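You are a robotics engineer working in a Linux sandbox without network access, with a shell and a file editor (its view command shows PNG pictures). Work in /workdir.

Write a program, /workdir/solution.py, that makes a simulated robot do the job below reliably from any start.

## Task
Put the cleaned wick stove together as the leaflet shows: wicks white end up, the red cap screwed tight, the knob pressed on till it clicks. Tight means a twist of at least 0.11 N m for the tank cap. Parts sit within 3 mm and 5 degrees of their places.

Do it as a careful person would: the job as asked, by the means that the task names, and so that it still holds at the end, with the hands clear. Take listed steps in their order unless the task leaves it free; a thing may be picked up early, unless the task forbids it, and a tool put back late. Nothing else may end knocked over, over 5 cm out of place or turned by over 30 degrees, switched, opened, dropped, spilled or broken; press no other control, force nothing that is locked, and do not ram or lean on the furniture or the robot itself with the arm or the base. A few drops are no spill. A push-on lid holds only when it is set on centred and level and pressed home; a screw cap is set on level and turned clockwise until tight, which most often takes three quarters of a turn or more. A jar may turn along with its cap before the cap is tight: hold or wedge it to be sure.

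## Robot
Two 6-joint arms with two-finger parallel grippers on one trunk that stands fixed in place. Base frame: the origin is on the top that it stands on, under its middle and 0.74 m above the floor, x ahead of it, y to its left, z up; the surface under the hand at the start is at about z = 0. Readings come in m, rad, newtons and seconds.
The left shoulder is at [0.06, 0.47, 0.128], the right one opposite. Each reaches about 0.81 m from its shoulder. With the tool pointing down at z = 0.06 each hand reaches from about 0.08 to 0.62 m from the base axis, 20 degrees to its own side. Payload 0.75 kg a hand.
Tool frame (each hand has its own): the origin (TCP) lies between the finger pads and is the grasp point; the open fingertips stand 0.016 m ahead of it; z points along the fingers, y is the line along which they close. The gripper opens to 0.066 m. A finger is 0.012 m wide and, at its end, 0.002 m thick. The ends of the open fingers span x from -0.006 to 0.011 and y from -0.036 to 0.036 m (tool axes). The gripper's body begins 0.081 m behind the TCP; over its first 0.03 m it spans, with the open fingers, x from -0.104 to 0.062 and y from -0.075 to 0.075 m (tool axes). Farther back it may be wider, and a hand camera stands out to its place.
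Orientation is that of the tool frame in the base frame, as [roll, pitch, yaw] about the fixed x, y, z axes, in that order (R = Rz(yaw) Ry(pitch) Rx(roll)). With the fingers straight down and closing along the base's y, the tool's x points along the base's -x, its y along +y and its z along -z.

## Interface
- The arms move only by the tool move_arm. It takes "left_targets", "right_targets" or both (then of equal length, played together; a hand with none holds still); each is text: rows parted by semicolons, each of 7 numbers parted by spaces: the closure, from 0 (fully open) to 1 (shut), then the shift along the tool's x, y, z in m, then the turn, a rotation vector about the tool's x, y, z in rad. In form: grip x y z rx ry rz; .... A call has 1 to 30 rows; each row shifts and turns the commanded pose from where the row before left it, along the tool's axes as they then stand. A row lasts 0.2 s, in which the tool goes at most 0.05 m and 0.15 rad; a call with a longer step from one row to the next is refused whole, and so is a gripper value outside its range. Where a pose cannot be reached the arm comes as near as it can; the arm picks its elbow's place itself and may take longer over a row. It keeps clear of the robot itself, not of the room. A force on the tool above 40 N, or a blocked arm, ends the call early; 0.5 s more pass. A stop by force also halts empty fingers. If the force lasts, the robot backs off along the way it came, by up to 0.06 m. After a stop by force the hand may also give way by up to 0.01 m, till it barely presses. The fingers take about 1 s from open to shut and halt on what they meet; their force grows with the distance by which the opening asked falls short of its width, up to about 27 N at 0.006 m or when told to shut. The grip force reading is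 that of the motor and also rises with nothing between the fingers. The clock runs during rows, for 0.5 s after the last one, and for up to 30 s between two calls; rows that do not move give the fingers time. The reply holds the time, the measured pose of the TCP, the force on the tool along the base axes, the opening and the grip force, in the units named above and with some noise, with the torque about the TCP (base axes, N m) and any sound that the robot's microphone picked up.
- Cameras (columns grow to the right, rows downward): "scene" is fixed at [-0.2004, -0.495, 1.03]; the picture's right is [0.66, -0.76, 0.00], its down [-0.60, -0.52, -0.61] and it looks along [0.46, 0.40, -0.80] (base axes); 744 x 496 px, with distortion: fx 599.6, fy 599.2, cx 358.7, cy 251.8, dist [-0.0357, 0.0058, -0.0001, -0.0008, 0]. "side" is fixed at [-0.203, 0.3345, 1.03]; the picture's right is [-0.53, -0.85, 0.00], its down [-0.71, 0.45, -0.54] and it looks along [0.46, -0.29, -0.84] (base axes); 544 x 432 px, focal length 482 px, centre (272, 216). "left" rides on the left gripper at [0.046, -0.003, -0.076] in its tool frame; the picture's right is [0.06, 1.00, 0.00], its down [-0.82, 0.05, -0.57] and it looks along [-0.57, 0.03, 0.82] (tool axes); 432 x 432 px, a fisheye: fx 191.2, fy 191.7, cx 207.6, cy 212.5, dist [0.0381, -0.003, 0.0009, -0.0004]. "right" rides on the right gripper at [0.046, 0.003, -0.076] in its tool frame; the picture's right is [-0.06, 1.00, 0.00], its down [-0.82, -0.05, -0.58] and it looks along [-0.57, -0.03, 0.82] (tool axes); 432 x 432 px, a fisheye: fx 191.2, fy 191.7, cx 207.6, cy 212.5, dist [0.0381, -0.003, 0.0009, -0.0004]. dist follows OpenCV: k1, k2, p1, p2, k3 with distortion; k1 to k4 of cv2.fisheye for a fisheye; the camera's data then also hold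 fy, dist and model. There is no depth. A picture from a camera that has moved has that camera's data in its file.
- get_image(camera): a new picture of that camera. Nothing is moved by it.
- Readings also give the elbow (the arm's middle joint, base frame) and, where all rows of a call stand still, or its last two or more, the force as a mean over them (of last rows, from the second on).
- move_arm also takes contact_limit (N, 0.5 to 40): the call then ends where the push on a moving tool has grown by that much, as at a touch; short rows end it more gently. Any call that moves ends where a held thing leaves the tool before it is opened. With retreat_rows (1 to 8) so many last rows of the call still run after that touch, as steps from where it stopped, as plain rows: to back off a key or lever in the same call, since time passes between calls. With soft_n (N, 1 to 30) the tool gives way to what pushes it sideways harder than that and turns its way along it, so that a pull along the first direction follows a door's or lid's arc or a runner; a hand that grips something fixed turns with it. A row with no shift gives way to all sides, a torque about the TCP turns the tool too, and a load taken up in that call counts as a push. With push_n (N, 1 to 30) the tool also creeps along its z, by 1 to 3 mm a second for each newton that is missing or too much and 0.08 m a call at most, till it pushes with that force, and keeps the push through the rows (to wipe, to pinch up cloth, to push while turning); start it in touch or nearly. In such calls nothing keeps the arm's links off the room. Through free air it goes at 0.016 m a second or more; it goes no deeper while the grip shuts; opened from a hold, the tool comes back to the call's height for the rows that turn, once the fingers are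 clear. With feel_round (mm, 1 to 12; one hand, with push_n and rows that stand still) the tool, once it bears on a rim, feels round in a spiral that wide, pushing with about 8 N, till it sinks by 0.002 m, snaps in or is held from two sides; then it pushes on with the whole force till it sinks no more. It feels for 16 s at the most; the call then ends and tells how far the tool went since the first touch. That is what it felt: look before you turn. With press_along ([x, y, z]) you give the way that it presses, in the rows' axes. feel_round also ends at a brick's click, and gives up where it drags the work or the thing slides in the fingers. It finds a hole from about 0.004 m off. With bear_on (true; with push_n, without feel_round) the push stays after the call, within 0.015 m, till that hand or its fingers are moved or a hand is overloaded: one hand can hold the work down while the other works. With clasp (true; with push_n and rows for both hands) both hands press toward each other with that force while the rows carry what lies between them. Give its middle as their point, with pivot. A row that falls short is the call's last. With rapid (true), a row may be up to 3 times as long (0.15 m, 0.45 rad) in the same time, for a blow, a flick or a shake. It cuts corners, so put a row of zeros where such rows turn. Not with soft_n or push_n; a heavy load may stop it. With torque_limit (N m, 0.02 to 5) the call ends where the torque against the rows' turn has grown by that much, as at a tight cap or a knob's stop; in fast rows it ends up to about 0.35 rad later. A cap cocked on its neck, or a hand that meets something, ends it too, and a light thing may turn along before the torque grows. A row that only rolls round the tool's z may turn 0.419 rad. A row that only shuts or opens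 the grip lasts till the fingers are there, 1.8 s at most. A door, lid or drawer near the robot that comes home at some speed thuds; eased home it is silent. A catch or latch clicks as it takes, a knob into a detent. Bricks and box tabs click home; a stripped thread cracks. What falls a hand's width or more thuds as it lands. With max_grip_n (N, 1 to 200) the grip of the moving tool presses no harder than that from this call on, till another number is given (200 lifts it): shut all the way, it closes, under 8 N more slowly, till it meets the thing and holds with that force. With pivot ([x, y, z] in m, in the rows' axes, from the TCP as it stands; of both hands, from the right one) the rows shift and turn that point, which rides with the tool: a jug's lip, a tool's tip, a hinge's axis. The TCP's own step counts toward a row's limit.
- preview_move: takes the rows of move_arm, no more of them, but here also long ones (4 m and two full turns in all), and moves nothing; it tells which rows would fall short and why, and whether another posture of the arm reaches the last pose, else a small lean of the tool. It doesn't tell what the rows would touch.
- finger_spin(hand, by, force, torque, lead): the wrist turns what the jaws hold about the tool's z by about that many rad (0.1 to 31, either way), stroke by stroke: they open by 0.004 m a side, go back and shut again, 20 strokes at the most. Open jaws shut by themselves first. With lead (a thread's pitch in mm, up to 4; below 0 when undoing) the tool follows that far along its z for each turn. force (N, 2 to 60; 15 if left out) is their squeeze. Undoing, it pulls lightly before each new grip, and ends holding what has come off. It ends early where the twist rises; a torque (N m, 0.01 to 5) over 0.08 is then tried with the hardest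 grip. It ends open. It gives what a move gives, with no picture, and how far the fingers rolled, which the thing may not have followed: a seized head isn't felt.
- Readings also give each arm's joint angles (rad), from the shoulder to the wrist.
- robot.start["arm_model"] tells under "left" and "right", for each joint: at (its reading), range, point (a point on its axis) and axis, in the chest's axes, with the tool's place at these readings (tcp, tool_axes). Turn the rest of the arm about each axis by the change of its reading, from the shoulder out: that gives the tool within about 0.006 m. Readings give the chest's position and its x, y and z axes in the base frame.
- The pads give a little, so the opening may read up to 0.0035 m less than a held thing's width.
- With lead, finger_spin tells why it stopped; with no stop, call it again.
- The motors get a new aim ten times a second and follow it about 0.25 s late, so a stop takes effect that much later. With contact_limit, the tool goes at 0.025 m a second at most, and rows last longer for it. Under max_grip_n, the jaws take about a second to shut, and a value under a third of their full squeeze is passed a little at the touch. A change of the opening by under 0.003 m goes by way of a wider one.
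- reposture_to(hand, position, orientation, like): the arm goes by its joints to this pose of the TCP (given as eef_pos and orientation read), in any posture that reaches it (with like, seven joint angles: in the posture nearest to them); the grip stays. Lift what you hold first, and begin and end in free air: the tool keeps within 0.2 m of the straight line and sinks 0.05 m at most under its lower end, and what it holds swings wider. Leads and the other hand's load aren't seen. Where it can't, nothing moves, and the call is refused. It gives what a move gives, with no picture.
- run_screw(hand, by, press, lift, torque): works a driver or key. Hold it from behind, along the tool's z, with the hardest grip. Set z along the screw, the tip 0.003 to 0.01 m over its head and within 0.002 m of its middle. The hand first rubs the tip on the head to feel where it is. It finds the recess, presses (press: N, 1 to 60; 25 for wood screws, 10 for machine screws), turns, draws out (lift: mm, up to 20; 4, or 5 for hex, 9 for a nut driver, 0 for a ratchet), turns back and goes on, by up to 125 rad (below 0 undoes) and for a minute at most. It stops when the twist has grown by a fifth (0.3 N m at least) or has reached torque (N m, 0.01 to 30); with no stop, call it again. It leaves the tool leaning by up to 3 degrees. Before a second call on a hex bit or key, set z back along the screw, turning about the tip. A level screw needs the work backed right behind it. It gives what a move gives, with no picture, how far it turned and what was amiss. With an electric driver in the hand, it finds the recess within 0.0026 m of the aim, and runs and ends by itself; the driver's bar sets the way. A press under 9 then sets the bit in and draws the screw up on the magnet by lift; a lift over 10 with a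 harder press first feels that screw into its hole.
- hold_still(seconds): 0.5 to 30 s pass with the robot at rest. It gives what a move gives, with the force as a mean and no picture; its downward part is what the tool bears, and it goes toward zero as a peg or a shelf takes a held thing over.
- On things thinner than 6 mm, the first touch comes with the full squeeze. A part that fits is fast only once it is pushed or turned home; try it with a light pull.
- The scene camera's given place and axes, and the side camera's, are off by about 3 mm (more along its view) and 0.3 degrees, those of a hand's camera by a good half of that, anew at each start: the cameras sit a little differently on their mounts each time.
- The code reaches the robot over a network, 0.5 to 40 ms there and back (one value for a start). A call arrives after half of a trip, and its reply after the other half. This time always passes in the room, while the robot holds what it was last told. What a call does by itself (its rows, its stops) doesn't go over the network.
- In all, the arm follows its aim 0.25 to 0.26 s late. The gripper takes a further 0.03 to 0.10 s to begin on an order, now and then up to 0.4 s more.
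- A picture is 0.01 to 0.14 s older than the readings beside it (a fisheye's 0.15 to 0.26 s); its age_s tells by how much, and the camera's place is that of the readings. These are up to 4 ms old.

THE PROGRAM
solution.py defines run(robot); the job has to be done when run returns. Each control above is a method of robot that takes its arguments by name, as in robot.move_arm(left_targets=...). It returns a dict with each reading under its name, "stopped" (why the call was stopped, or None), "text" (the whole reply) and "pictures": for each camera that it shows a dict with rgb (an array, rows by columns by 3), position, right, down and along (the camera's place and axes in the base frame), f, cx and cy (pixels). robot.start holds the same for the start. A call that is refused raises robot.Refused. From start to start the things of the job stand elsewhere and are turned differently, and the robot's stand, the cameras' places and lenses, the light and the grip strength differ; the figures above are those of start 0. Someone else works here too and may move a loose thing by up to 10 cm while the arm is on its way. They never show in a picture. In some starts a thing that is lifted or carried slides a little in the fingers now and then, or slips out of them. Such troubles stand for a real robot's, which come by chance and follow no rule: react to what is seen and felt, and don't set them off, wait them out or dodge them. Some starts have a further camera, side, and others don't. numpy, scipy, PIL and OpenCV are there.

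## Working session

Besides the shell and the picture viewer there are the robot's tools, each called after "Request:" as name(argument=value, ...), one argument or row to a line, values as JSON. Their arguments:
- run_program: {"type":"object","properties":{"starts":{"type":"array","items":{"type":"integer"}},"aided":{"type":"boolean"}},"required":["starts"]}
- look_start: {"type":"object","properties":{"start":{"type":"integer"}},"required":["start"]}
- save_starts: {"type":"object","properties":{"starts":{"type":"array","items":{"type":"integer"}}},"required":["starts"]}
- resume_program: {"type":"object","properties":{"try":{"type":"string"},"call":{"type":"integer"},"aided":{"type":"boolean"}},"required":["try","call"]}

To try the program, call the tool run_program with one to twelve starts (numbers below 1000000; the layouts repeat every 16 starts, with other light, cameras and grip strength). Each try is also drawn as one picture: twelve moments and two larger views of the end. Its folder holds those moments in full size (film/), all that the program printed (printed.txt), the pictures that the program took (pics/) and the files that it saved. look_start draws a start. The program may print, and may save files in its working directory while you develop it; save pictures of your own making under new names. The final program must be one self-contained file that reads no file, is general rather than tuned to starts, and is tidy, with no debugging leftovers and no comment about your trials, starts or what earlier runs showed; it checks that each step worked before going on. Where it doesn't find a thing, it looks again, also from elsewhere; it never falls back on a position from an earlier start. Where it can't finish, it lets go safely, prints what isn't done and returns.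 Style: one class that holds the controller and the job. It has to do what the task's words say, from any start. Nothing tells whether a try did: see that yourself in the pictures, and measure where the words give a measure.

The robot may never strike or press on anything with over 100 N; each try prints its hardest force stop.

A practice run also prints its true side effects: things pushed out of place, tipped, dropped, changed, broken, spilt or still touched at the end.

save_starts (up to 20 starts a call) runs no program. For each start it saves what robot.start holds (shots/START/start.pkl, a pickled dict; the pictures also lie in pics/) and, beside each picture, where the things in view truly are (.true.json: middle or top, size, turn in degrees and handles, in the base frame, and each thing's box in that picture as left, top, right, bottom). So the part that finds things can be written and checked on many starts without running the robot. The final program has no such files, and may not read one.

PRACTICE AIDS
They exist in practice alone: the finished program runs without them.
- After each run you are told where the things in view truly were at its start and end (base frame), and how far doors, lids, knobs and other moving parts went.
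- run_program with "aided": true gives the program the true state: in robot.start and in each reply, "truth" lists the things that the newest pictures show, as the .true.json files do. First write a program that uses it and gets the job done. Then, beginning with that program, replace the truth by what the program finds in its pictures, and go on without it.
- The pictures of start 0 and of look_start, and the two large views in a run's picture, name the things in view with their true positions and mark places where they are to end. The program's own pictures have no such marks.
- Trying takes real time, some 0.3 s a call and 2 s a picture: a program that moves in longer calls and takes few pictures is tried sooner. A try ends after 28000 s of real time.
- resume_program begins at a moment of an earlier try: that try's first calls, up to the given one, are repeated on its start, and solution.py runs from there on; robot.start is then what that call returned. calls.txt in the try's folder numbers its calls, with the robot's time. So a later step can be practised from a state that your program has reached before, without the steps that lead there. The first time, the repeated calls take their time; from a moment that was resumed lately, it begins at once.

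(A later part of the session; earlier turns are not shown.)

Request:
run_program(
  starts=[35,36,37,38,39,40,41,42,43,44,45,47],
  aided=true,
)

```text
start 35: the program ran to its end; ended at 1034 s after 847 calls; force stops 0; side effects: none; picture: runs/018_start35/film.png
truly, at the start (base frame, m): fuel strainer middle [0.135, 0.236, 0.009], turned -169.0 degrees; burner ring middle [0.246, -0.493, 0.024], turned -94.0 degrees; stove wick middle [0.263, 0.367, 0.038], turned -90.0 degrees; stove wick middle [0.263, 0.332, 0.038], turned -90.0 degrees; stove wick middle [0.263, 0.297, 0.038], turned -90.0 degrees; stove wick middle [0.263, 0.262, 0.038], turned -90.0 degrees; stove wick middle [0.263, 0.227, 0.038], turned -90.0 degrees; stove wick middle [0.263, 0.192, 0.038], turned -90.0 degrees; stove wick middle [0.263, 0.157, 0.038], turned -90.0 degrees; stove wick middle [0.263, 0.122, 0.038], turned -90.0 degrees; inner sleeve middle [0.305, -0.333, 0.039], turned -94.0 degrees; middle sleeve middle [0.431, -0.528, 0.047], turned -94.0 degrees; outer sleeve middle [0.431, -0.372, 0.054], turned -94.0 degrees; flame spreader middle [0.137, -0.161, 0.014], turned -46.0 degrees; pot stand middle [0.413, 0.245, 0.02], turned -90.0 degrees; tank cap middle [0.21, 0.245, 0.013], turned -90.0 degrees
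truly, at the end (base frame, m): fuel strainer middle [0.237, -0.113, 0.073], turned 177.0 degrees; burner ring middle [0.335, -0.075, 0.128], turned -46.0 degrees; stove wick middle [0.316, -0.031, 0.114], turned 178.0 degrees; stove wick middle [0.29, -0.057, 0.114], turned -90.0 degrees; stove wick middle [0.353, -0.031, 0.114], turned -89.0 degrees; stove wick middle [0.29, -0.094, 0.114], turned -73.0 degrees; stove wick middle [0.378, -0.057, 0.114], turned -75.0 degrees; stove wick middle [0.316, -0.12, 0.114], turned -75.0 degrees; stove wick middle [0.379, -0.094, 0.114], turned -75.0 degrees; stove wick middle [0.354, -0.12, 0.114], turned -59.0 degrees; inner sleeve middle [0.335, -0.075, 0.147], turned -65.0 degrees; middle sleeve middle [0.336, -0.075, 0.155], turned -66.0 degrees; outer sleeve middle [0.335, -0.076, 0.162], turned -49.0 degrees; flame spreader middle [0.335, -0.075, 0.188], turned -62.0 degrees; pot stand middle [0.345, -0.074, 0.216], turned -90.0 degrees; tank cap middle [0.238, -0.113, 0.08], turned -178.0 degrees
The stove is put together.

start 36: the program ran to its end; ended at 1069 s after 892 calls; force stops 0; side effects: none; picture: runs/018_start36/film.png
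truly, at the start (base frame, m): fuel strainer middle [0.305, 0.418, 0.009], turned -130.0 degrees; burner ring middle [0.251, -0.485, 0.024], turned -94.0 degrees; stove wick middle [0.263, 0.367, 0.038], turned -90.0 degrees; stove wick middle [0.263, 0.332, 0.038], turned -90.0 degrees; stove wick middle [0.263, 0.297, 0.038], turned -90.0 degrees; stove wick middle [0.263, 0.262, 0.038], turned -90.0 degrees; stove wick middle [0.263, 0.227, 0.038], turned -90.0 degrees; stove wick middle [0.263, 0.192, 0.038], turned -90.0 degrees; stove wick middle [0.263, 0.157, 0.038], turned -90.0 degrees; stove wick middle [0.263, 0.122, 0.038], turned -90.0 degrees; inner sleeve middle [0.122, -0.088, 0.035], turned -165.0 degrees; middle sleeve middle [0.436, -0.521, 0.047], turned -94.0 degrees; outer sleeve middle [0.436, -0.364, 0.054], turned -94.0 degrees; flame spreader middle [0.219, -0.319, 0.018], turned -94.0 degrees; pot stand middle [0.413, 0.245, 0.02], turned -90.0 degrees; tank cap middle [0.21, 0.245, 0.013], turned -90.0 degrees
truly, at the end (base frame, m): fuel strainer middle [0.238, -0.114, 0.073], turned -135.0 degrees; burner ring middle [0.335, -0.076, 0.128], turned -45.0 degrees; stove wick middle [0.316, -0.032, 0.114], turned 136.0 degrees; stove wick middle [0.29, -0.059, 0.114], turned -104.0 degrees; stove wick middle [0.352, -0.032, 0.114], turned -94.0 degrees; stove wick middle [0.291, -0.095, 0.114], turned -89.0 degrees; stove wick middle [0.379, -0.058, 0.114], turned -77.0 degrees; stove wick middle [0.317, -0.121, 0.114], turned -75.0 degrees; stove wick middle [0.379, -0.094, 0.114], turned -60.0 degrees; stove wick middle [0.353, -0.12, 0.114], turned -54.0 degrees; inner sleeve middle [0.335, -0.076, 0.147], turned -179.0 degrees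; middle sleeve middle [0.336, -0.075, 0.155], turned -64.0 degrees; outer sleeve middle [0.335, -0.076, 0.162], turned -49.0 degrees; flame spreader middle [0.335, -0.076, 0.188], turned -79.0 degrees; pot stand middle [0.345, -0.076, 0.216], turned -89.0 degrees; tank cap middle [0.238, -0.114, 0.08], turned -164.0 degrees
Trying again: the wick is not where it was.
The stove is put together.

start 37: the program ran to its end; ended at 1092 s after 887 calls; force stops 0; side effects: none; picture: runs/018_start37/film.png
truly, at the start (base frame, m): fuel strainer middle [0.31, 0.454, 0.009], turned -127.0 degrees; burner ring middle [0.271, -0.459, 0.024], turned -90.0 degrees; stove wick middle [0.263, 0.367, 0.038], turned -90.0 degrees; stove wick middle [0.263, 0.332, 0.038], turned -90.0 degrees; stove wick middle [0.263, 0.297, 0.038], turned -90.0 degrees; stove wick middle [0.263, 0.262, 0.038], turned -90.0 degrees; stove wick middle [0.263, 0.227, 0.038], turned -90.0 degrees; stove wick middle [0.263, 0.192, 0.038], turned -90.0 degrees; stove wick middle [0.263, 0.157, 0.038], turned -90.0 degrees; stove wick middle [0.263, 0.122, 0.038], turned -90.0 degrees; inner sleeve middle [0.135, -0.03, 0.035], turned 135.0 degrees; middle sleeve middle [0.458, -0.481, 0.047], turned -90.0 degrees; outer sleeve middle [0.447, -0.325, 0.054], turned -90.0 degrees; flame spreader middle [0.128, -0.208, 0.014], turned 163.0 degrees; pot stand middle [0.413, 0.245, 0.02], turned -90.0 degrees; tank cap middle [0.21, 0.245, 0.013], turned -90.0 degrees
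truly, at the end (base frame, m): fuel strainer middle [0.238, -0.117, 0.073], turned 141.0 degrees; burner ring middle [0.336, -0.076, 0.128], turned -44.0 degrees; stove wick middle [0.315, -0.034, 0.114], turned 164.0 degrees; stove wick middle [0.29, -0.059, 0.114], turned -90.0 degrees; stove wick middle [0.352, -0.032, 0.114], turned -89.0 degrees; stove wick middle [0.291, -0.097, 0.114], turned -90.0 degrees; stove wick middle [0.379, -0.058, 0.114], turned -74.0 degrees; stove wick middle [0.317, -0.122, 0.114], turned -89.0 degrees; stove wick middle [0.379, -0.095, 0.114], turned -57.0 degrees; stove wick middle [0.354, -0.121, 0.114], turned -59.0 degrees; inner sleeve middle [0.336, -0.076, 0.147], turned 123.0 degrees; middle sleeve middle [0.336, -0.076, 0.155], turned -59.0 degrees; outer sleeve middle [0.336, -0.077, 0.162], turned -43.0 degrees; flame spreader middle [0.336, -0.077, 0.188], turned 47.0 degrees; pot stand middle [0.345, -0.077, 0.216], turned -89.0 degrees; tank cap middle [0.238, -0.117, 0.08], turned -164.0 degrees
Trying again: the spreader is not where it was.
Trying again: the stand slipped out of the fingers.
The stove is put together.

start 38: the program ran to its end; ended at 1053 s after 871 calls; force stops 0; side effects: none; picture: runs/018_start38/film.png
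truly, at the start (base frame, m): fuel strainer middle [0.304, 0.458, 0.009], turned -61.0 degrees; burner ring middle [0.223, -0.452, 0.024], turned -95.0 degrees; stove wick middle [0.233, 0.355, 0.038], turned -84.0 degrees; stove wick middle [0.236, 0.321, 0.038], turned -84.0 degrees; stove wick middle [0.239, 0.286, 0.038], turned -84.0 degrees; stove wick middle [0.243, 0.251, 0.038], turned -84.0 degrees; stove wick middle [0.246, 0.216, 0.038], turned -84.0 degrees; stove wick middle [0.25, 0.181, 0.038], turned -84.0 degrees; stove wick middle [0.253, 0.146, 0.038], turned -84.0 degrees; stove wick middle [0.256, 0.112, 0.038], turned -84.0 degrees; inner sleeve middle [0.12, -0.081, 0.035], turned 119.0 degrees; middle sleeve middle [0.408, -0.49, 0.047], turned -95.0 degrees; outer sleeve middle [0.409, -0.333, 0.054], turned -95.0 degrees; flame spreader middle [0.192, -0.285, 0.018], turned -95.0 degrees; pot stand middle [0.394, 0.248, 0.02], turned -84.0 degrees; tank cap middle [0.192, 0.228, 0.013], turned -84.0 degrees
truly, at the end (base frame, m): fuel strainer middle [0.238, -0.114, 0.073], turned -150.0 degrees; burner ring middle [0.336, -0.075, 0.128], turned -45.0 degrees; stove wick middle [0.316, -0.032, 0.114], turned -165.0 degrees; stove wick middle [0.29, -0.057, 0.114], turned -82.0 degrees; stove wick middle [0.353, -0.031, 0.114], turned -82.0 degrees; stove wick middle [0.291, -0.095, 0.114], turned -84.0 degrees; stove wick middle [0.379, -0.057, 0.114], turned -83.0 degrees; stove wick middle [0.317, -0.12, 0.114], turned -88.0 degrees; stove wick middle [0.379, -0.094, 0.114], turned -72.0 degrees; stove wick middle [0.354, -0.121, 0.114], turned -53.0 degrees; inner sleeve middle [0.335, -0.075, 0.147], turned 105.0 degrees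; middle sleeve middle [0.335, -0.075, 0.155], turned -64.0 degrees; outer sleeve middle [0.335, -0.075, 0.162], turned -50.0 degrees; flame spreader middle [0.336, -0.074, 0.188], turned -94.0 degrees; pot stand middle [0.329, -0.084, 0.216], turned 150.0 degrees; tank cap middle [0.238, -0.113, 0.08], turned -173.0 degrees
The stove is put together.

start 39: the program ran to its end; ended at 1028 s after 856 calls; force stops 0; side effects: none; picture: runs/018_start39/film.png
truly, at the start (base frame, m): fuel strainer middle [0.36, 0.111, 0.013], turned 178.0 degrees; burner ring middle [0.247, -0.466, 0.024], turned 7.0 degrees; stove wick middle [0.244, 0.364, 0.038], turned -87.0 degrees; stove wick middle [0.246, 0.329, 0.038], turned -87.0 degrees; stove wick middle [0.248, 0.294, 0.038], turned -87.0 degrees; stove wick middle [0.25, 0.259, 0.038], turned -87.0 degrees; stove wick middle [0.252, 0.224, 0.038], turned -87.0 degrees; stove wick middle [0.253, 0.189, 0.038], turned -87.0 degrees; stove wick middle [0.255, 0.154, 0.038], turned -87.0 degrees; stove wick middle [0.257, 0.12, 0.038], turned -87.0 degrees; inner sleeve middle [0.106, -0.196, 0.035], turned 86.0 degrees; middle sleeve middle [0.439, -0.502, 0.047], turned -89.0 degrees; outer sleeve middle [0.426, -0.346, 0.054], turned -89.0 degrees; flame spreader middle [0.11, -0.085, 0.014], turned 7.0 degrees; pot stand middle [0.4, 0.25, 0.02], turned -87.0 degrees; tank cap middle [0.198, 0.239, 0.013], turned -87.0 degrees
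truly, at the end (base frame, m): fuel strainer middle [0.238, -0.113, 0.073], turned 176.0 degrees; burner ring middle [0.335, -0.075, 0.128], turned 45.0 degrees; stove wick middle [0.316, -0.031, 0.114], turned -177.0 degrees; stove wick middle [0.29, -0.057, 0.114], turned -87.0 degrees; stove wick middle [0.353, -0.031, 0.114], turned -86.0 degrees; stove wick middle [0.29, -0.094, 0.114], turned -86.0 degrees; stove wick middle [0.38, -0.057, 0.114], turned -84.0 degrees; stove wick middle [0.317, -0.119, 0.114], turned -74.0 degrees; stove wick middle [0.379, -0.094, 0.114], turned -74.0 degrees; stove wick middle [0.353, -0.12, 0.114], turned -57.0 degrees; inner sleeve middle [0.335, -0.074, 0.147], turned 72.0 degrees; middle sleeve middle [0.335, -0.075, 0.155], turned -59.0 degrees; outer sleeve middle [0.335, -0.076, 0.162], turned -44.0 degrees; flame spreader middle [0.336, -0.075, 0.188], turned -9.0 degrees; pot stand middle [0.345, -0.076, 0.216], turned -90.0 degrees; tank cap middle [0.238, -0.113, 0.08], turned -162.0 degrees
The stove is put together.

start 40: the program ran to its end; ended at 1040 s after 820 calls; force stops 0; side effects: none; picture: runs/018_start40/film.png
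truly, at the start (base frame, m): fuel strainer middle [0.28, 0.467, 0.009], turned -74.0 degrees; burner ring middle [0.229, -0.433, 0.024], turned 84.0 degrees; stove wick middle [0.263, 0.367, 0.038], turned -90.0 degrees; stove wick middle [0.263, 0.332, 0.038], turned -90.0 degrees; stove wick middle [0.263, 0.297, 0.038], turned -90.0 degrees; stove wick middle [0.263, 0.262, 0.038], turned -90.0 degrees; stove wick middle [0.263, 0.227, 0.038], turned -90.0 degrees; stove wick middle [0.263, 0.192, 0.038], turned -90.0 degrees; stove wick middle [0.263, 0.157, 0.038], turned -90.0 degrees; stove wick middle [0.263, 0.122, 0.038], turned -90.0 degrees; inner sleeve middle [0.291, -0.296, 0.039], turned -95.0 degrees; middle sleeve middle [0.414, -0.493, 0.047], turned -95.0 degrees; outer sleeve middle [0.417, -0.337, 0.054], turned -95.0 degrees; flame spreader middle [0.2, -0.289, 0.018], turned -95.0 degrees; pot stand middle [0.413, 0.245, 0.02], turned -90.0 degrees; tank cap middle [0.21, 0.245, 0.013], turned -90.0 degrees
truly, at the end (base frame, m): fuel strainer middle [0.238, -0.114, 0.073], turned -164.0 degrees; burner ring middle [0.335, -0.075, 0.128], turned 136.0 degrees; stove wick middle [0.315, -0.032, 0.114], turned -180.0 degrees; stove wick middle [0.29, -0.058, 0.114], turned -89.0 degrees; stove wick middle [0.352, -0.032, 0.114], turned -90.0 degrees; stove wick middle [0.29, -0.094, 0.114], turned -74.0 degrees; stove wick middle [0.378, -0.058, 0.114], turned -77.0 degrees; stove wick middle [0.316, -0.121, 0.114], turned -76.0 degrees; stove wick middle [0.378, -0.094, 0.114], turned -77.0 degrees; stove wick middle [0.353, -0.121, 0.114], turned -55.0 degrees; inner sleeve middle [0.335, -0.076, 0.147], turned -64.0 degrees; middle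 sleeve middle [0.335, -0.075, 0.155], turned -65.0 degrees; outer sleeve middle [0.335, -0.076, 0.162], turned -50.0 degrees; flame spreader middle [0.336, -0.075, 0.188], turned -81.0 degrees; pot stand middle [0.344, -0.077, 0.216], turned -90.0 degrees; tank cap middle [0.237, -0.114, 0.08], turned -150.0 degrees
Trying again: the knob is not where it was.
The stove is put together.

start 41: the program ran to its end; ended at 1026 s after 840 calls; force stops 0; side effects: none; picture: runs/018_start41/film.png
truly, at the start (base frame, m): fuel strainer middle [0.303, 0.46, 0.009], turned 31.0 degrees; burner ring middle [0.267, -0.49, 0.024], turned -89.0 degrees; stove wick middle [0.244, 0.361, 0.038], turned -90.0 degrees; stove wick middle [0.244, 0.326, 0.038], turned -90.0 degrees; stove wick middle [0.244, 0.291, 0.038], turned -90.0 degrees; stove wick middle [0.243, 0.256, 0.038], turned -90.0 degrees; stove wick middle [0.243, 0.221, 0.038], turned -90.0 degrees; stove wick middle [0.243, 0.186, 0.038], turned -90.0 degrees; stove wick middle [0.243, 0.151, 0.038], turned -90.0 degrees; stove wick middle [0.243, 0.116, 0.038], turned -90.0 degrees; inner sleeve middle [0.136, 0.017, 0.035], turned -81.0 degrees; middle sleeve middle [0.455, -0.508, 0.047], turned -89.0 degrees; outer sleeve middle [0.44, -0.352, 0.054], turned -89.0 degrees; flame spreader middle [0.219, -0.328, 0.018], turned -89.0 degrees; pot stand middle [0.393, 0.238, 0.02], turned -90.0 degrees; tank cap middle [0.19, 0.239, 0.013], turned -90.0 degrees
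truly, at the end (base frame, m): fuel strainer middle [0.237, -0.112, 0.073], turned -58.0 degrees; burner ring middle [0.336, -0.074, 0.128], turned -45.0 degrees; stove wick middle [0.317, -0.031, 0.114], turned 179.0 degrees; stove wick middle [0.291, -0.057, 0.114], turned -91.0 degrees; stove wick middle [0.353, -0.031, 0.114], turned -90.0 degrees; stove wick middle [0.291, -0.094, 0.114], turned -74.0 degrees; stove wick middle [0.379, -0.057, 0.114], turned -90.0 degrees; stove wick middle [0.317, -0.12, 0.114], turned -75.0 degrees; inner sleeve middle [0.336, -0.074, 0.147], turned -96.0 degrees; middle sleeve middle [0.335, -0.075, 0.155], turned -57.0 degrees; outer sleeve middle [0.336, -0.075, 0.162], turned -43.0 degrees; flame spreader middle [0.336, -0.075, 0.188], turned -73.0 degrees; pot stand middle [0.345, -0.075, 0.216], turned -90.0 degrees; tank cap middle [0.238, -0.112, 0.08], turned -163.0 degrees; wick knob middle [0.238, -0.038, 0.091], turned 180.0 degrees; burner tray middle [0.35, -0.424, 0.007], turned -89.0 degrees
The stove is put together.

start 42: the program ran to its end; ended at 1595 s after 1477 calls; force stops 0; side effects: none; picture: runs/018_start42/film.png
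truly, at the start (base frame, m): fuel strainer middle [0.065, 0.259, 0.009], turned 109.0 degrees; burner ring middle [0.236, -0.465, 0.024], turned -97.0 degrees; stove wick middle [0.263, 0.367, 0.038], turned -90.0 degrees; stove wick middle [0.263, 0.332, 0.038], turned -90.0 degrees; stove wick middle [0.263, 0.297, 0.038], turned -90.0 degrees; stove wick middle [0.263, 0.262, 0.038], turned -90.0 degrees; stove wick middle [0.263, 0.227, 0.038], turned -90.0 degrees; stove wick middle [0.263, 0.192, 0.038], turned -90.0 degrees; stove wick middle [0.263, 0.157, 0.038], turned -90.0 degrees; stove wick middle [0.263, 0.122, 0.038], turned -90.0 degrees; inner sleeve middle [0.258, -0.293, 0.039], turned -78.0 degrees; middle sleeve middle [0.419, -0.51, 0.047], turned -97.0 degrees; outer sleeve middle [0.427, -0.354, 0.054], turned -97.0 degrees; flame spreader middle [0.109, -0.166, 0.014], turned -25.0 degrees; pot stand middle [0.413, 0.245, 0.02], turned -90.0 degrees; tank cap middle [0.225, 0.243, 0.013], turned -84.0 degrees
truly, at the end (base frame, m): fuel strainer middle [0.23, -0.15, 0.073], turned 109.0 degrees; burner ring middle [0.267, -0.471, 0.024], turned -98.0 degrees; stove wick middle [0.263, 0.367, 0.038], turned -90.0 degrees; stove wick middle [0.263, 0.332, 0.038], turned -90.0 degrees; stove wick middle [0.263, 0.297, 0.038], turned -90.0 degrees; stove wick middle [0.263, 0.262, 0.038], turned -90.0 degrees; stove wick middle [0.263, 0.227, 0.038], turned -90.0 degrees; stove wick middle [0.263, 0.192, 0.038], turned -90.0 degrees; stove wick middle [0.263, 0.157, 0.038], turned -90.0 degrees; stove wick middle [0.263, 0.122, 0.038], turned -90.0 degrees; inner sleeve middle [0.258, -0.293, 0.039], turned -78.0 degrees; middle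 sleeve middle [0.419, -0.51, 0.047], turned -97.0 degrees; outer sleeve middle [0.427, -0.354, 0.054], turned -97.0 degrees; flame spreader middle [0.109, -0.166, 0.014], turned -25.0 degrees; pot stand middle [0.413, 0.245, 0.02], turned -90.0 degrees; tank cap middle [0.23, -0.15, 0.08], turned -164.0 degrees
Trying again: the ring does not go in.
Trying again: the ring does not go in.
Trying again: the ring does not go in.
Trying again: the ring does not go in.
Trying again: the ring does not go in.
Trying again: the ring does not go in.
Trying again: the ring does not go in.
Trying again: the ring does not go in.
Stopped because the ring could not be seated. Not done: ring, wick, inner, spreader, middle, outer, stand.

start 43: the program ran to its end; ended at 1015 s after 852 calls; force stops 0; side effects: none; picture: runs/018_start43/film.png
truly, at the start (base frame, m): fuel strainer middle [0.041, 0.086, 0.009], turned 150.0 degrees; burner ring middle [0.267, -0.454, 0.024], turned -91.0 degrees; stove wick middle [0.263, 0.367, 0.038], turned -90.0 degrees; stove wick middle [0.263, 0.332, 0.038], turned -90.0 degrees; stove wick middle [0.263, 0.297, 0.038], turned -90.0 degrees; stove wick middle [0.263, 0.262, 0.038], turned -90.0 degrees; stove wick middle [0.263, 0.227, 0.038], turned -90.0 degrees; stove wick middle [0.263, 0.192, 0.038], turned -90.0 degrees; stove wick middle [0.263, 0.157, 0.038], turned -90.0 degrees; stove wick middle [0.263, 0.122, 0.038], turned -90.0 degrees; inner sleeve middle [0.043, -0.144, 0.035], turned 168.0 degrees; middle sleeve middle [0.454, -0.478, 0.047], turned -91.0 degrees; outer sleeve middle [0.445, -0.322, 0.054], turned -91.0 degrees; flame spreader middle [0.266, -0.294, 0.018], turned -72.0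 degrees; pot stand middle [0.413, 0.245, 0.02], turned -90.0 degrees; tank cap middle [0.21, 0.245, 0.013], turned -90.0 degrees
truly, at the end (base frame, m): burner ring middle [0.336, -0.074, 0.128], turned -45.0 degrees; stove wick middle [0.316, -0.031, 0.114], turned -179.0 degrees; stove wick middle [0.291, -0.057, 0.114], turned -90.0 degrees; stove wick middle [0.353, -0.03, 0.114], turned -90.0 degrees; stove wick middle [0.29, -0.094, 0.114], turned -75.0 degrees; stove wick middle [0.38, -0.057, 0.114], turned -75.0 degrees; stove wick middle [0.317, -0.12, 0.114], turned -75.0 degrees; stove wick middle [0.379, -0.093, 0.114], turned -74.0 degrees; inner sleeve middle [0.336, -0.074, 0.147], turned 137.0 degrees; middle sleeve middle [0.336, -0.074, 0.155], turned -60.0 degrees; outer sleeve middle [0.336, -0.074, 0.162], turned -46.0 degrees; flame spreader middle [0.335, -0.073, 0.188], turned -57.0 degrees; pot stand middle [0.345, -0.076, 0.216], turned -90.0 degrees; tank cap middle [0.238, -0.112, 0.08], turned -179.0 degrees; wick knob middle [0.238, -0.038, 0.091], turned -180.0 degrees; burner tray middle [0.352, -0.391, 0.007], turned -91.0 degrees
The stove is put together.

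start 44: the program ran to its end; ended at 999 s after 828 calls; force stops 0; side effects: none; picture: runs/018_start44/film.png
truly, at the start (base frame, m): fuel strainer middle [0.025, 0.319, 0.009], turned 90.0 degrees; burner ring middle [0.242, -0.5, 0.024], turned -89.0 degrees; stove wick middle [0.263, 0.367, 0.038], turned -90.0 degrees; stove wick middle [0.263, 0.332, 0.038], turned -90.0 degrees; stove wick middle [0.263, 0.297, 0.038], turned -90.0 degrees; stove wick middle [0.263, 0.262, 0.038], turned -90.0 degrees; stove wick middle [0.263, 0.227, 0.038], turned -90.0 degrees; stove wick middle [0.263, 0.192, 0.038], turned -90.0 degrees; stove wick middle [0.263, 0.157, 0.038], turned -90.0 degrees; stove wick middle [0.263, 0.122, 0.038], turned -90.0 degrees; inner sleeve middle [0.287, -0.335, 0.039], turned -89.0 degrees; middle sleeve middle [0.429, -0.519, 0.047], turned -89.0 degrees; outer sleeve middle [0.415, -0.363, 0.054], turned -89.0 degrees; flame spreader middle [0.195, -0.337, 0.018], turned -89.0 degrees; pot stand middle [0.413, 0.245, 0.02], turned -90.0 degrees; tank cap middle [0.21, 0.245, 0.013], turned -90.0 degrees
truly, at the end (base frame, m): fuel strainer middle [0.238, -0.114, 0.073], turned -16.0 degrees; burner ring middle [0.335, -0.075, 0.128], turned -45.0 degrees; stove wick middle [0.316, -0.032, 0.114], turned 158.0 degrees; stove wick middle [0.29, -0.058, 0.114], turned -135.0 degrees; stove wick middle [0.353, -0.031, 0.114], turned -91.0 degrees; stove wick middle [0.291, -0.095, 0.114], turned -75.0 degrees; stove wick middle [0.379, -0.057, 0.114], turned -75.0 degrees; stove wick middle [0.317, -0.121, 0.114], turned -80.0 degrees; stove wick middle [0.379, -0.094, 0.114], turned -74.0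 degrees; stove wick middle [0.353, -0.12, 0.114], turned -60.0 degrees; inner sleeve middle [0.336, -0.074, 0.147], turned -59.0 degrees; middle sleeve middle [0.336, -0.075, 0.155], turned -59.0 degrees; outer sleeve middle [0.336, -0.075, 0.162], turned -44.0 degrees; flame spreader middle [0.336, -0.074, 0.188], turned -74.0 degrees; pot stand middle [0.345, -0.077, 0.216], turned -90.0 degrees; tank cap middle [0.238, -0.114, 0.08], turned -165.0 degrees
The stove is put together.

start 45: the program ran to its end; ended at 984 s after 821 calls; force stops 0; side effects: none; picture: runs/018_start45/film.png
truly, at the start (base frame, m): fuel strainer middle [0.133, 0.321, 0.009], turned -49.0 degrees; burner ring middle [0.24, -0.48, 0.024], turned -85.0 degrees; stove wick middle [0.263, 0.367, 0.038], turned -90.0 degrees; stove wick middle [0.263, 0.332, 0.038], turned -90.0 degrees; stove wick middle [0.263, 0.297, 0.038], turned -90.0 degrees; stove wick middle [0.263, 0.262, 0.038], turned -90.0 degrees; stove wick middle [0.263, 0.227, 0.038], turned -90.0 degrees; stove wick middle [0.263, 0.192, 0.038], turned -90.0 degrees; stove wick middle [0.263, 0.157, 0.038], turned -90.0 degrees; stove wick middle [0.263, 0.122, 0.038], turned -90.0 degrees; inner sleeve middle [0.124, -0.118, 0.035], turned 86.0 degrees; middle sleeve middle [0.429, -0.487, 0.047], turned -85.0 degrees; outer sleeve middle [0.405, -0.332, 0.054], turned -85.0 degrees; flame spreader middle [0.25, -0.326, 0.018], turned 143.0 degrees; pot stand middle [0.413, 0.245, 0.02], turned -90.0 degrees; tank cap middle [0.21, 0.245, 0.013], turned -90.0 degrees
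truly, at the end (base frame, m): fuel strainer middle [0.238, -0.114, 0.073], turned 164.0 degrees; burner ring middle [0.335, -0.075, 0.128], turned -44.0 degrees; stove wick middle [0.316, -0.032, 0.114], turned 179.0 degrees; stove wick middle [0.291, -0.058, 0.114], turned -135.0 degrees; stove wick middle [0.353, -0.031, 0.114], turned -90.0 degrees; stove wick middle [0.29, -0.094, 0.114], turned -90.0 degrees; stove wick middle [0.379, -0.057, 0.114], turned -74.0 degrees; stove wick middle [0.317, -0.12, 0.114], turned -60.0 degrees; stove wick middle [0.379, -0.093, 0.114], turned -59.0 degrees; stove wick middle [0.354, -0.121, 0.114], turned -60.0 degrees; inner sleeve middle [0.335, -0.076, 0.147], turned 71.0 degrees; middle sleeve middle [0.335, -0.075, 0.155], turned -69.0 degrees; outer sleeve middle [0.336, -0.075, 0.162], turned -39.0 degrees; flame spreader middle [0.334, -0.075, 0.188], turned 174.0 degrees; pot stand middle [0.344, -0.076, 0.216], turned -90.0 degrees; tank cap middle [0.238, -0.113, 0.08], turned -179.0 degrees
The stove is put together.

start 47: the program ran to its end; ended at 1030 s after 861 calls; force stops 0; side effects: none; picture: runs/018_start47/film.png
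truly, at the start (base frame, m): fuel strainer middle [0.081, 0.117, 0.009], turned 179.0 degrees; burner ring middle [0.271, -0.459, 0.024], turned -90.0 degrees; stove wick middle [0.263, 0.367, 0.038], turned -90.0 degrees; stove wick middle [0.263, 0.332, 0.038], turned -90.0 degrees; stove wick middle [0.263, 0.297, 0.038], turned -90.0 degrees; stove wick middle [0.263, 0.262, 0.038], turned -90.0 degrees; stove wick middle [0.263, 0.227, 0.038], turned -90.0 degrees; stove wick middle [0.263, 0.192, 0.038], turned -90.0 degrees; stove wick middle [0.263, 0.157, 0.038], turned -90.0 degrees; stove wick middle [0.263, 0.122, 0.038], turned -90.0 degrees; inner sleeve middle [0.319, -0.295, 0.039], turned -90.0 degrees; middle sleeve middle [0.458, -0.481, 0.047], turned -90.0 degrees; outer sleeve middle [0.447, -0.325, 0.054], turned -90.0 degrees; flame spreader middle [0.078, -0.243, 0.014], turned -156.0 degrees; pot stand middle [0.413, 0.245, 0.02], turned -90.0 degrees; tank cap middle [0.21, 0.245, 0.013], turned -90.0 degrees
truly, at the end (base frame, m): fuel strainer middle [0.238, -0.116, 0.073], turned -179.0 degrees; burner ring middle [0.336, -0.076, 0.128], turned -44.0 degrees; stove wick middle [0.316, -0.033, 0.114], turned -179.0 degrees; stove wick middle [0.29, -0.059, 0.114], turned -88.0 degrees; stove wick middle [0.352, -0.032, 0.114], turned -87.0 degrees; stove wick middle [0.291, -0.097, 0.114], turned -89.0 degrees; stove wick middle [0.379, -0.058, 0.114], turned -74.0 degrees; stove wick middle [0.317, -0.122, 0.114], turned -87.0 degrees; stove wick middle [0.38, -0.095, 0.114], turned -61.0 degrees; stove wick middle [0.354, -0.121, 0.114], turned -72.0 degrees; inner sleeve middle [0.335, -0.076, 0.147], turned -59.0 degrees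; middle sleeve middle [0.335, -0.077, 0.155], turned -63.0 degrees; outer sleeve middle [0.336, -0.076, 0.162], turned -44.0 degrees; flame spreader middle [0.335, -0.077, 0.188], turned 175.0 degrees; pot stand middle [0.344, -0.076, 0.216], turned -89.0 degrees; tank cap middle [0.238, -0.116, 0.08], turned -178.0 degrees
The stove is put together.
```

```bash
cd /workdir && python3 dev/ev.py 018 700 | sed 's/wi wi wi/wi3/g'; grep -h TANK runs/018*/say.txt | tr '\n' ' '
```

```text
018_start35 st [129 slid knob -1,0,3,1,8,-0] kn ca ri wi3 wi3 wi [637 slid wick 3,0,0,1,8,-1] wi in sp mi ou st
018_start36 [88 NOTE again] st kn ca ri wi3 wi wi [588 slid wick -2,-0,-0,-0,7,-0] wi wi [639 MISHAP the wick is not where it was] wi in sp mi ou [877 slid stand 0,1,4,-2,1,1] st
018_start37 st kn ca [278 worst 0.47] ri wi3 wi3 wi wi in [688 MISHAP the spreader is not where it was] sp mi ou [829  stopped in row 5 (left hand): the held thing left the tool] [830 MISHAP the stand slipped out of the fingers] [857 slid stand 1,-2,4,2,0,-1] st
018_start38 st kn ca ri wi3 wi wi [545 slid wick -1,-0,0,-1,6,-0] wi wi [632 NOTE again] wi in sp mi ou st
018_start39 st [123 slid knob -1,0,3,1,8,-0] kn ca [267 worst 0.51] ri wi wi [409 slid wick -1,1,-4,0,-0,-0] [421 slid wick -2,1,-3,0,6,0] wi [461 slid wick 2,0,0,1,7,-1] wi3 wi [626 MISHAP the left hand does not get to its place] [626 NOTE again] wi in sp mi ou st
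018_start40 st [98 MISHAP the knob is not where it was] kn ca ri wi3 wi [508 slid wick 2,-0,1,-0,7,0] wi3 wi in sp mi ou st
018_start41 st [118 slid knob -2,-0,-1,2,6,-1] kn ca ri wi [378 slid wick -0,-0,4,0,26,-0] wi3 wi [542 slid wick -2,-0,1,1,6,-0] wi3 in sp mi ou st
018_start42 st kn ca [277 worst 0.75] [307 NOTE again] [325 NOTE again] [341 NOTE again] [359 NOTE again] [375 NOTE again] [392 NOTE again] [393 MISHAP the ring does not go in] [453 NOTE again] [471 slid ring -1,0,1,-1,6,-1] [471 NOTE again] [488 NOTE again] [503 NOTE again] [521 NOTE again] [536 slid ring 1,0,-1,-4,8,-0] [536 NOTE again] [537 MISHAP the ring does not go in] [595 NOTE again] [613 NOTE again] [628 NOTE again] [651 NOTE again] [666 NOTE again] [683 NOTE again] [684 MISHAP the ring does not go in] [744 NOTE again] [762 NOTE again] [778 NOTE again] [797 NOTE again] [819 slid ring 1,-0,-0,-4,-7,-4] [819 NOTE again] [838 NOTE again] [839 MISHAP the ring does not go in] [856 slid ring 1,-0,0,-
018_start43 st kn ca ri wi wi [422 slid wick -4,0,1,1,3,-1] wi3 wi3 in sp mi ou st
018_start44 st [131 slid knob 0,-0,2,2,8,-0] kn [170 slid cap -1,0,-3,-0,9,-1] ca ri [347 slid wick -1,0,-1,-0,6,0] wi3 wi3 wi wi in [679 worst 0.52] sp mi ou st
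018_start45 st kn ca [272 worst 0.63] ri wi3 [456 slid wick 4,0,4,-1,-12,-0] wi [497 slid wick 1,-0,-1,-0,7,1] wi wi [579 slid wick -1,-0,3,0,13,-1] wi [615 slid wick 1,1,-3,0,6,-1] wi in sp mi ou st
018_start47 st [119 slid knob -0,-0,2,1,7,0] kn ca ri wi [399 NOTE doubt] wi3 wi3 wi in [698 worst 0.55] [709 worst 0.70] sp mi ou st
51 TANK [335.7 -75.7 0.0] 0.0 660 51 TANK [337.3 -79.0 0.0] -0.1 660 51 TANK [334.2 -76.8 -0.0] -0.1 660 51 TANK [331.1 -72.6 0.0] 0.4 660 51 TANK [340.4 -78.6 -0.0] -0.5 660 51 TANK [337.9 -73.4 -0.0] 0.3 660 51 TANK [341.9 -72.6 -0.0] 0.5 660 51 TANK [334.8 -73.9 -0.0] 0.4 660 51 TANK [337.5 -73.0 -0.0] 0.4 660 51 TANK [333.4 -78.9 -0.0] -0.5 660 51 TANK [334.2 -76.2 0.0] -0.2 660 51 TANK [333.0 -75.6 0.0] 0.1 660 
```

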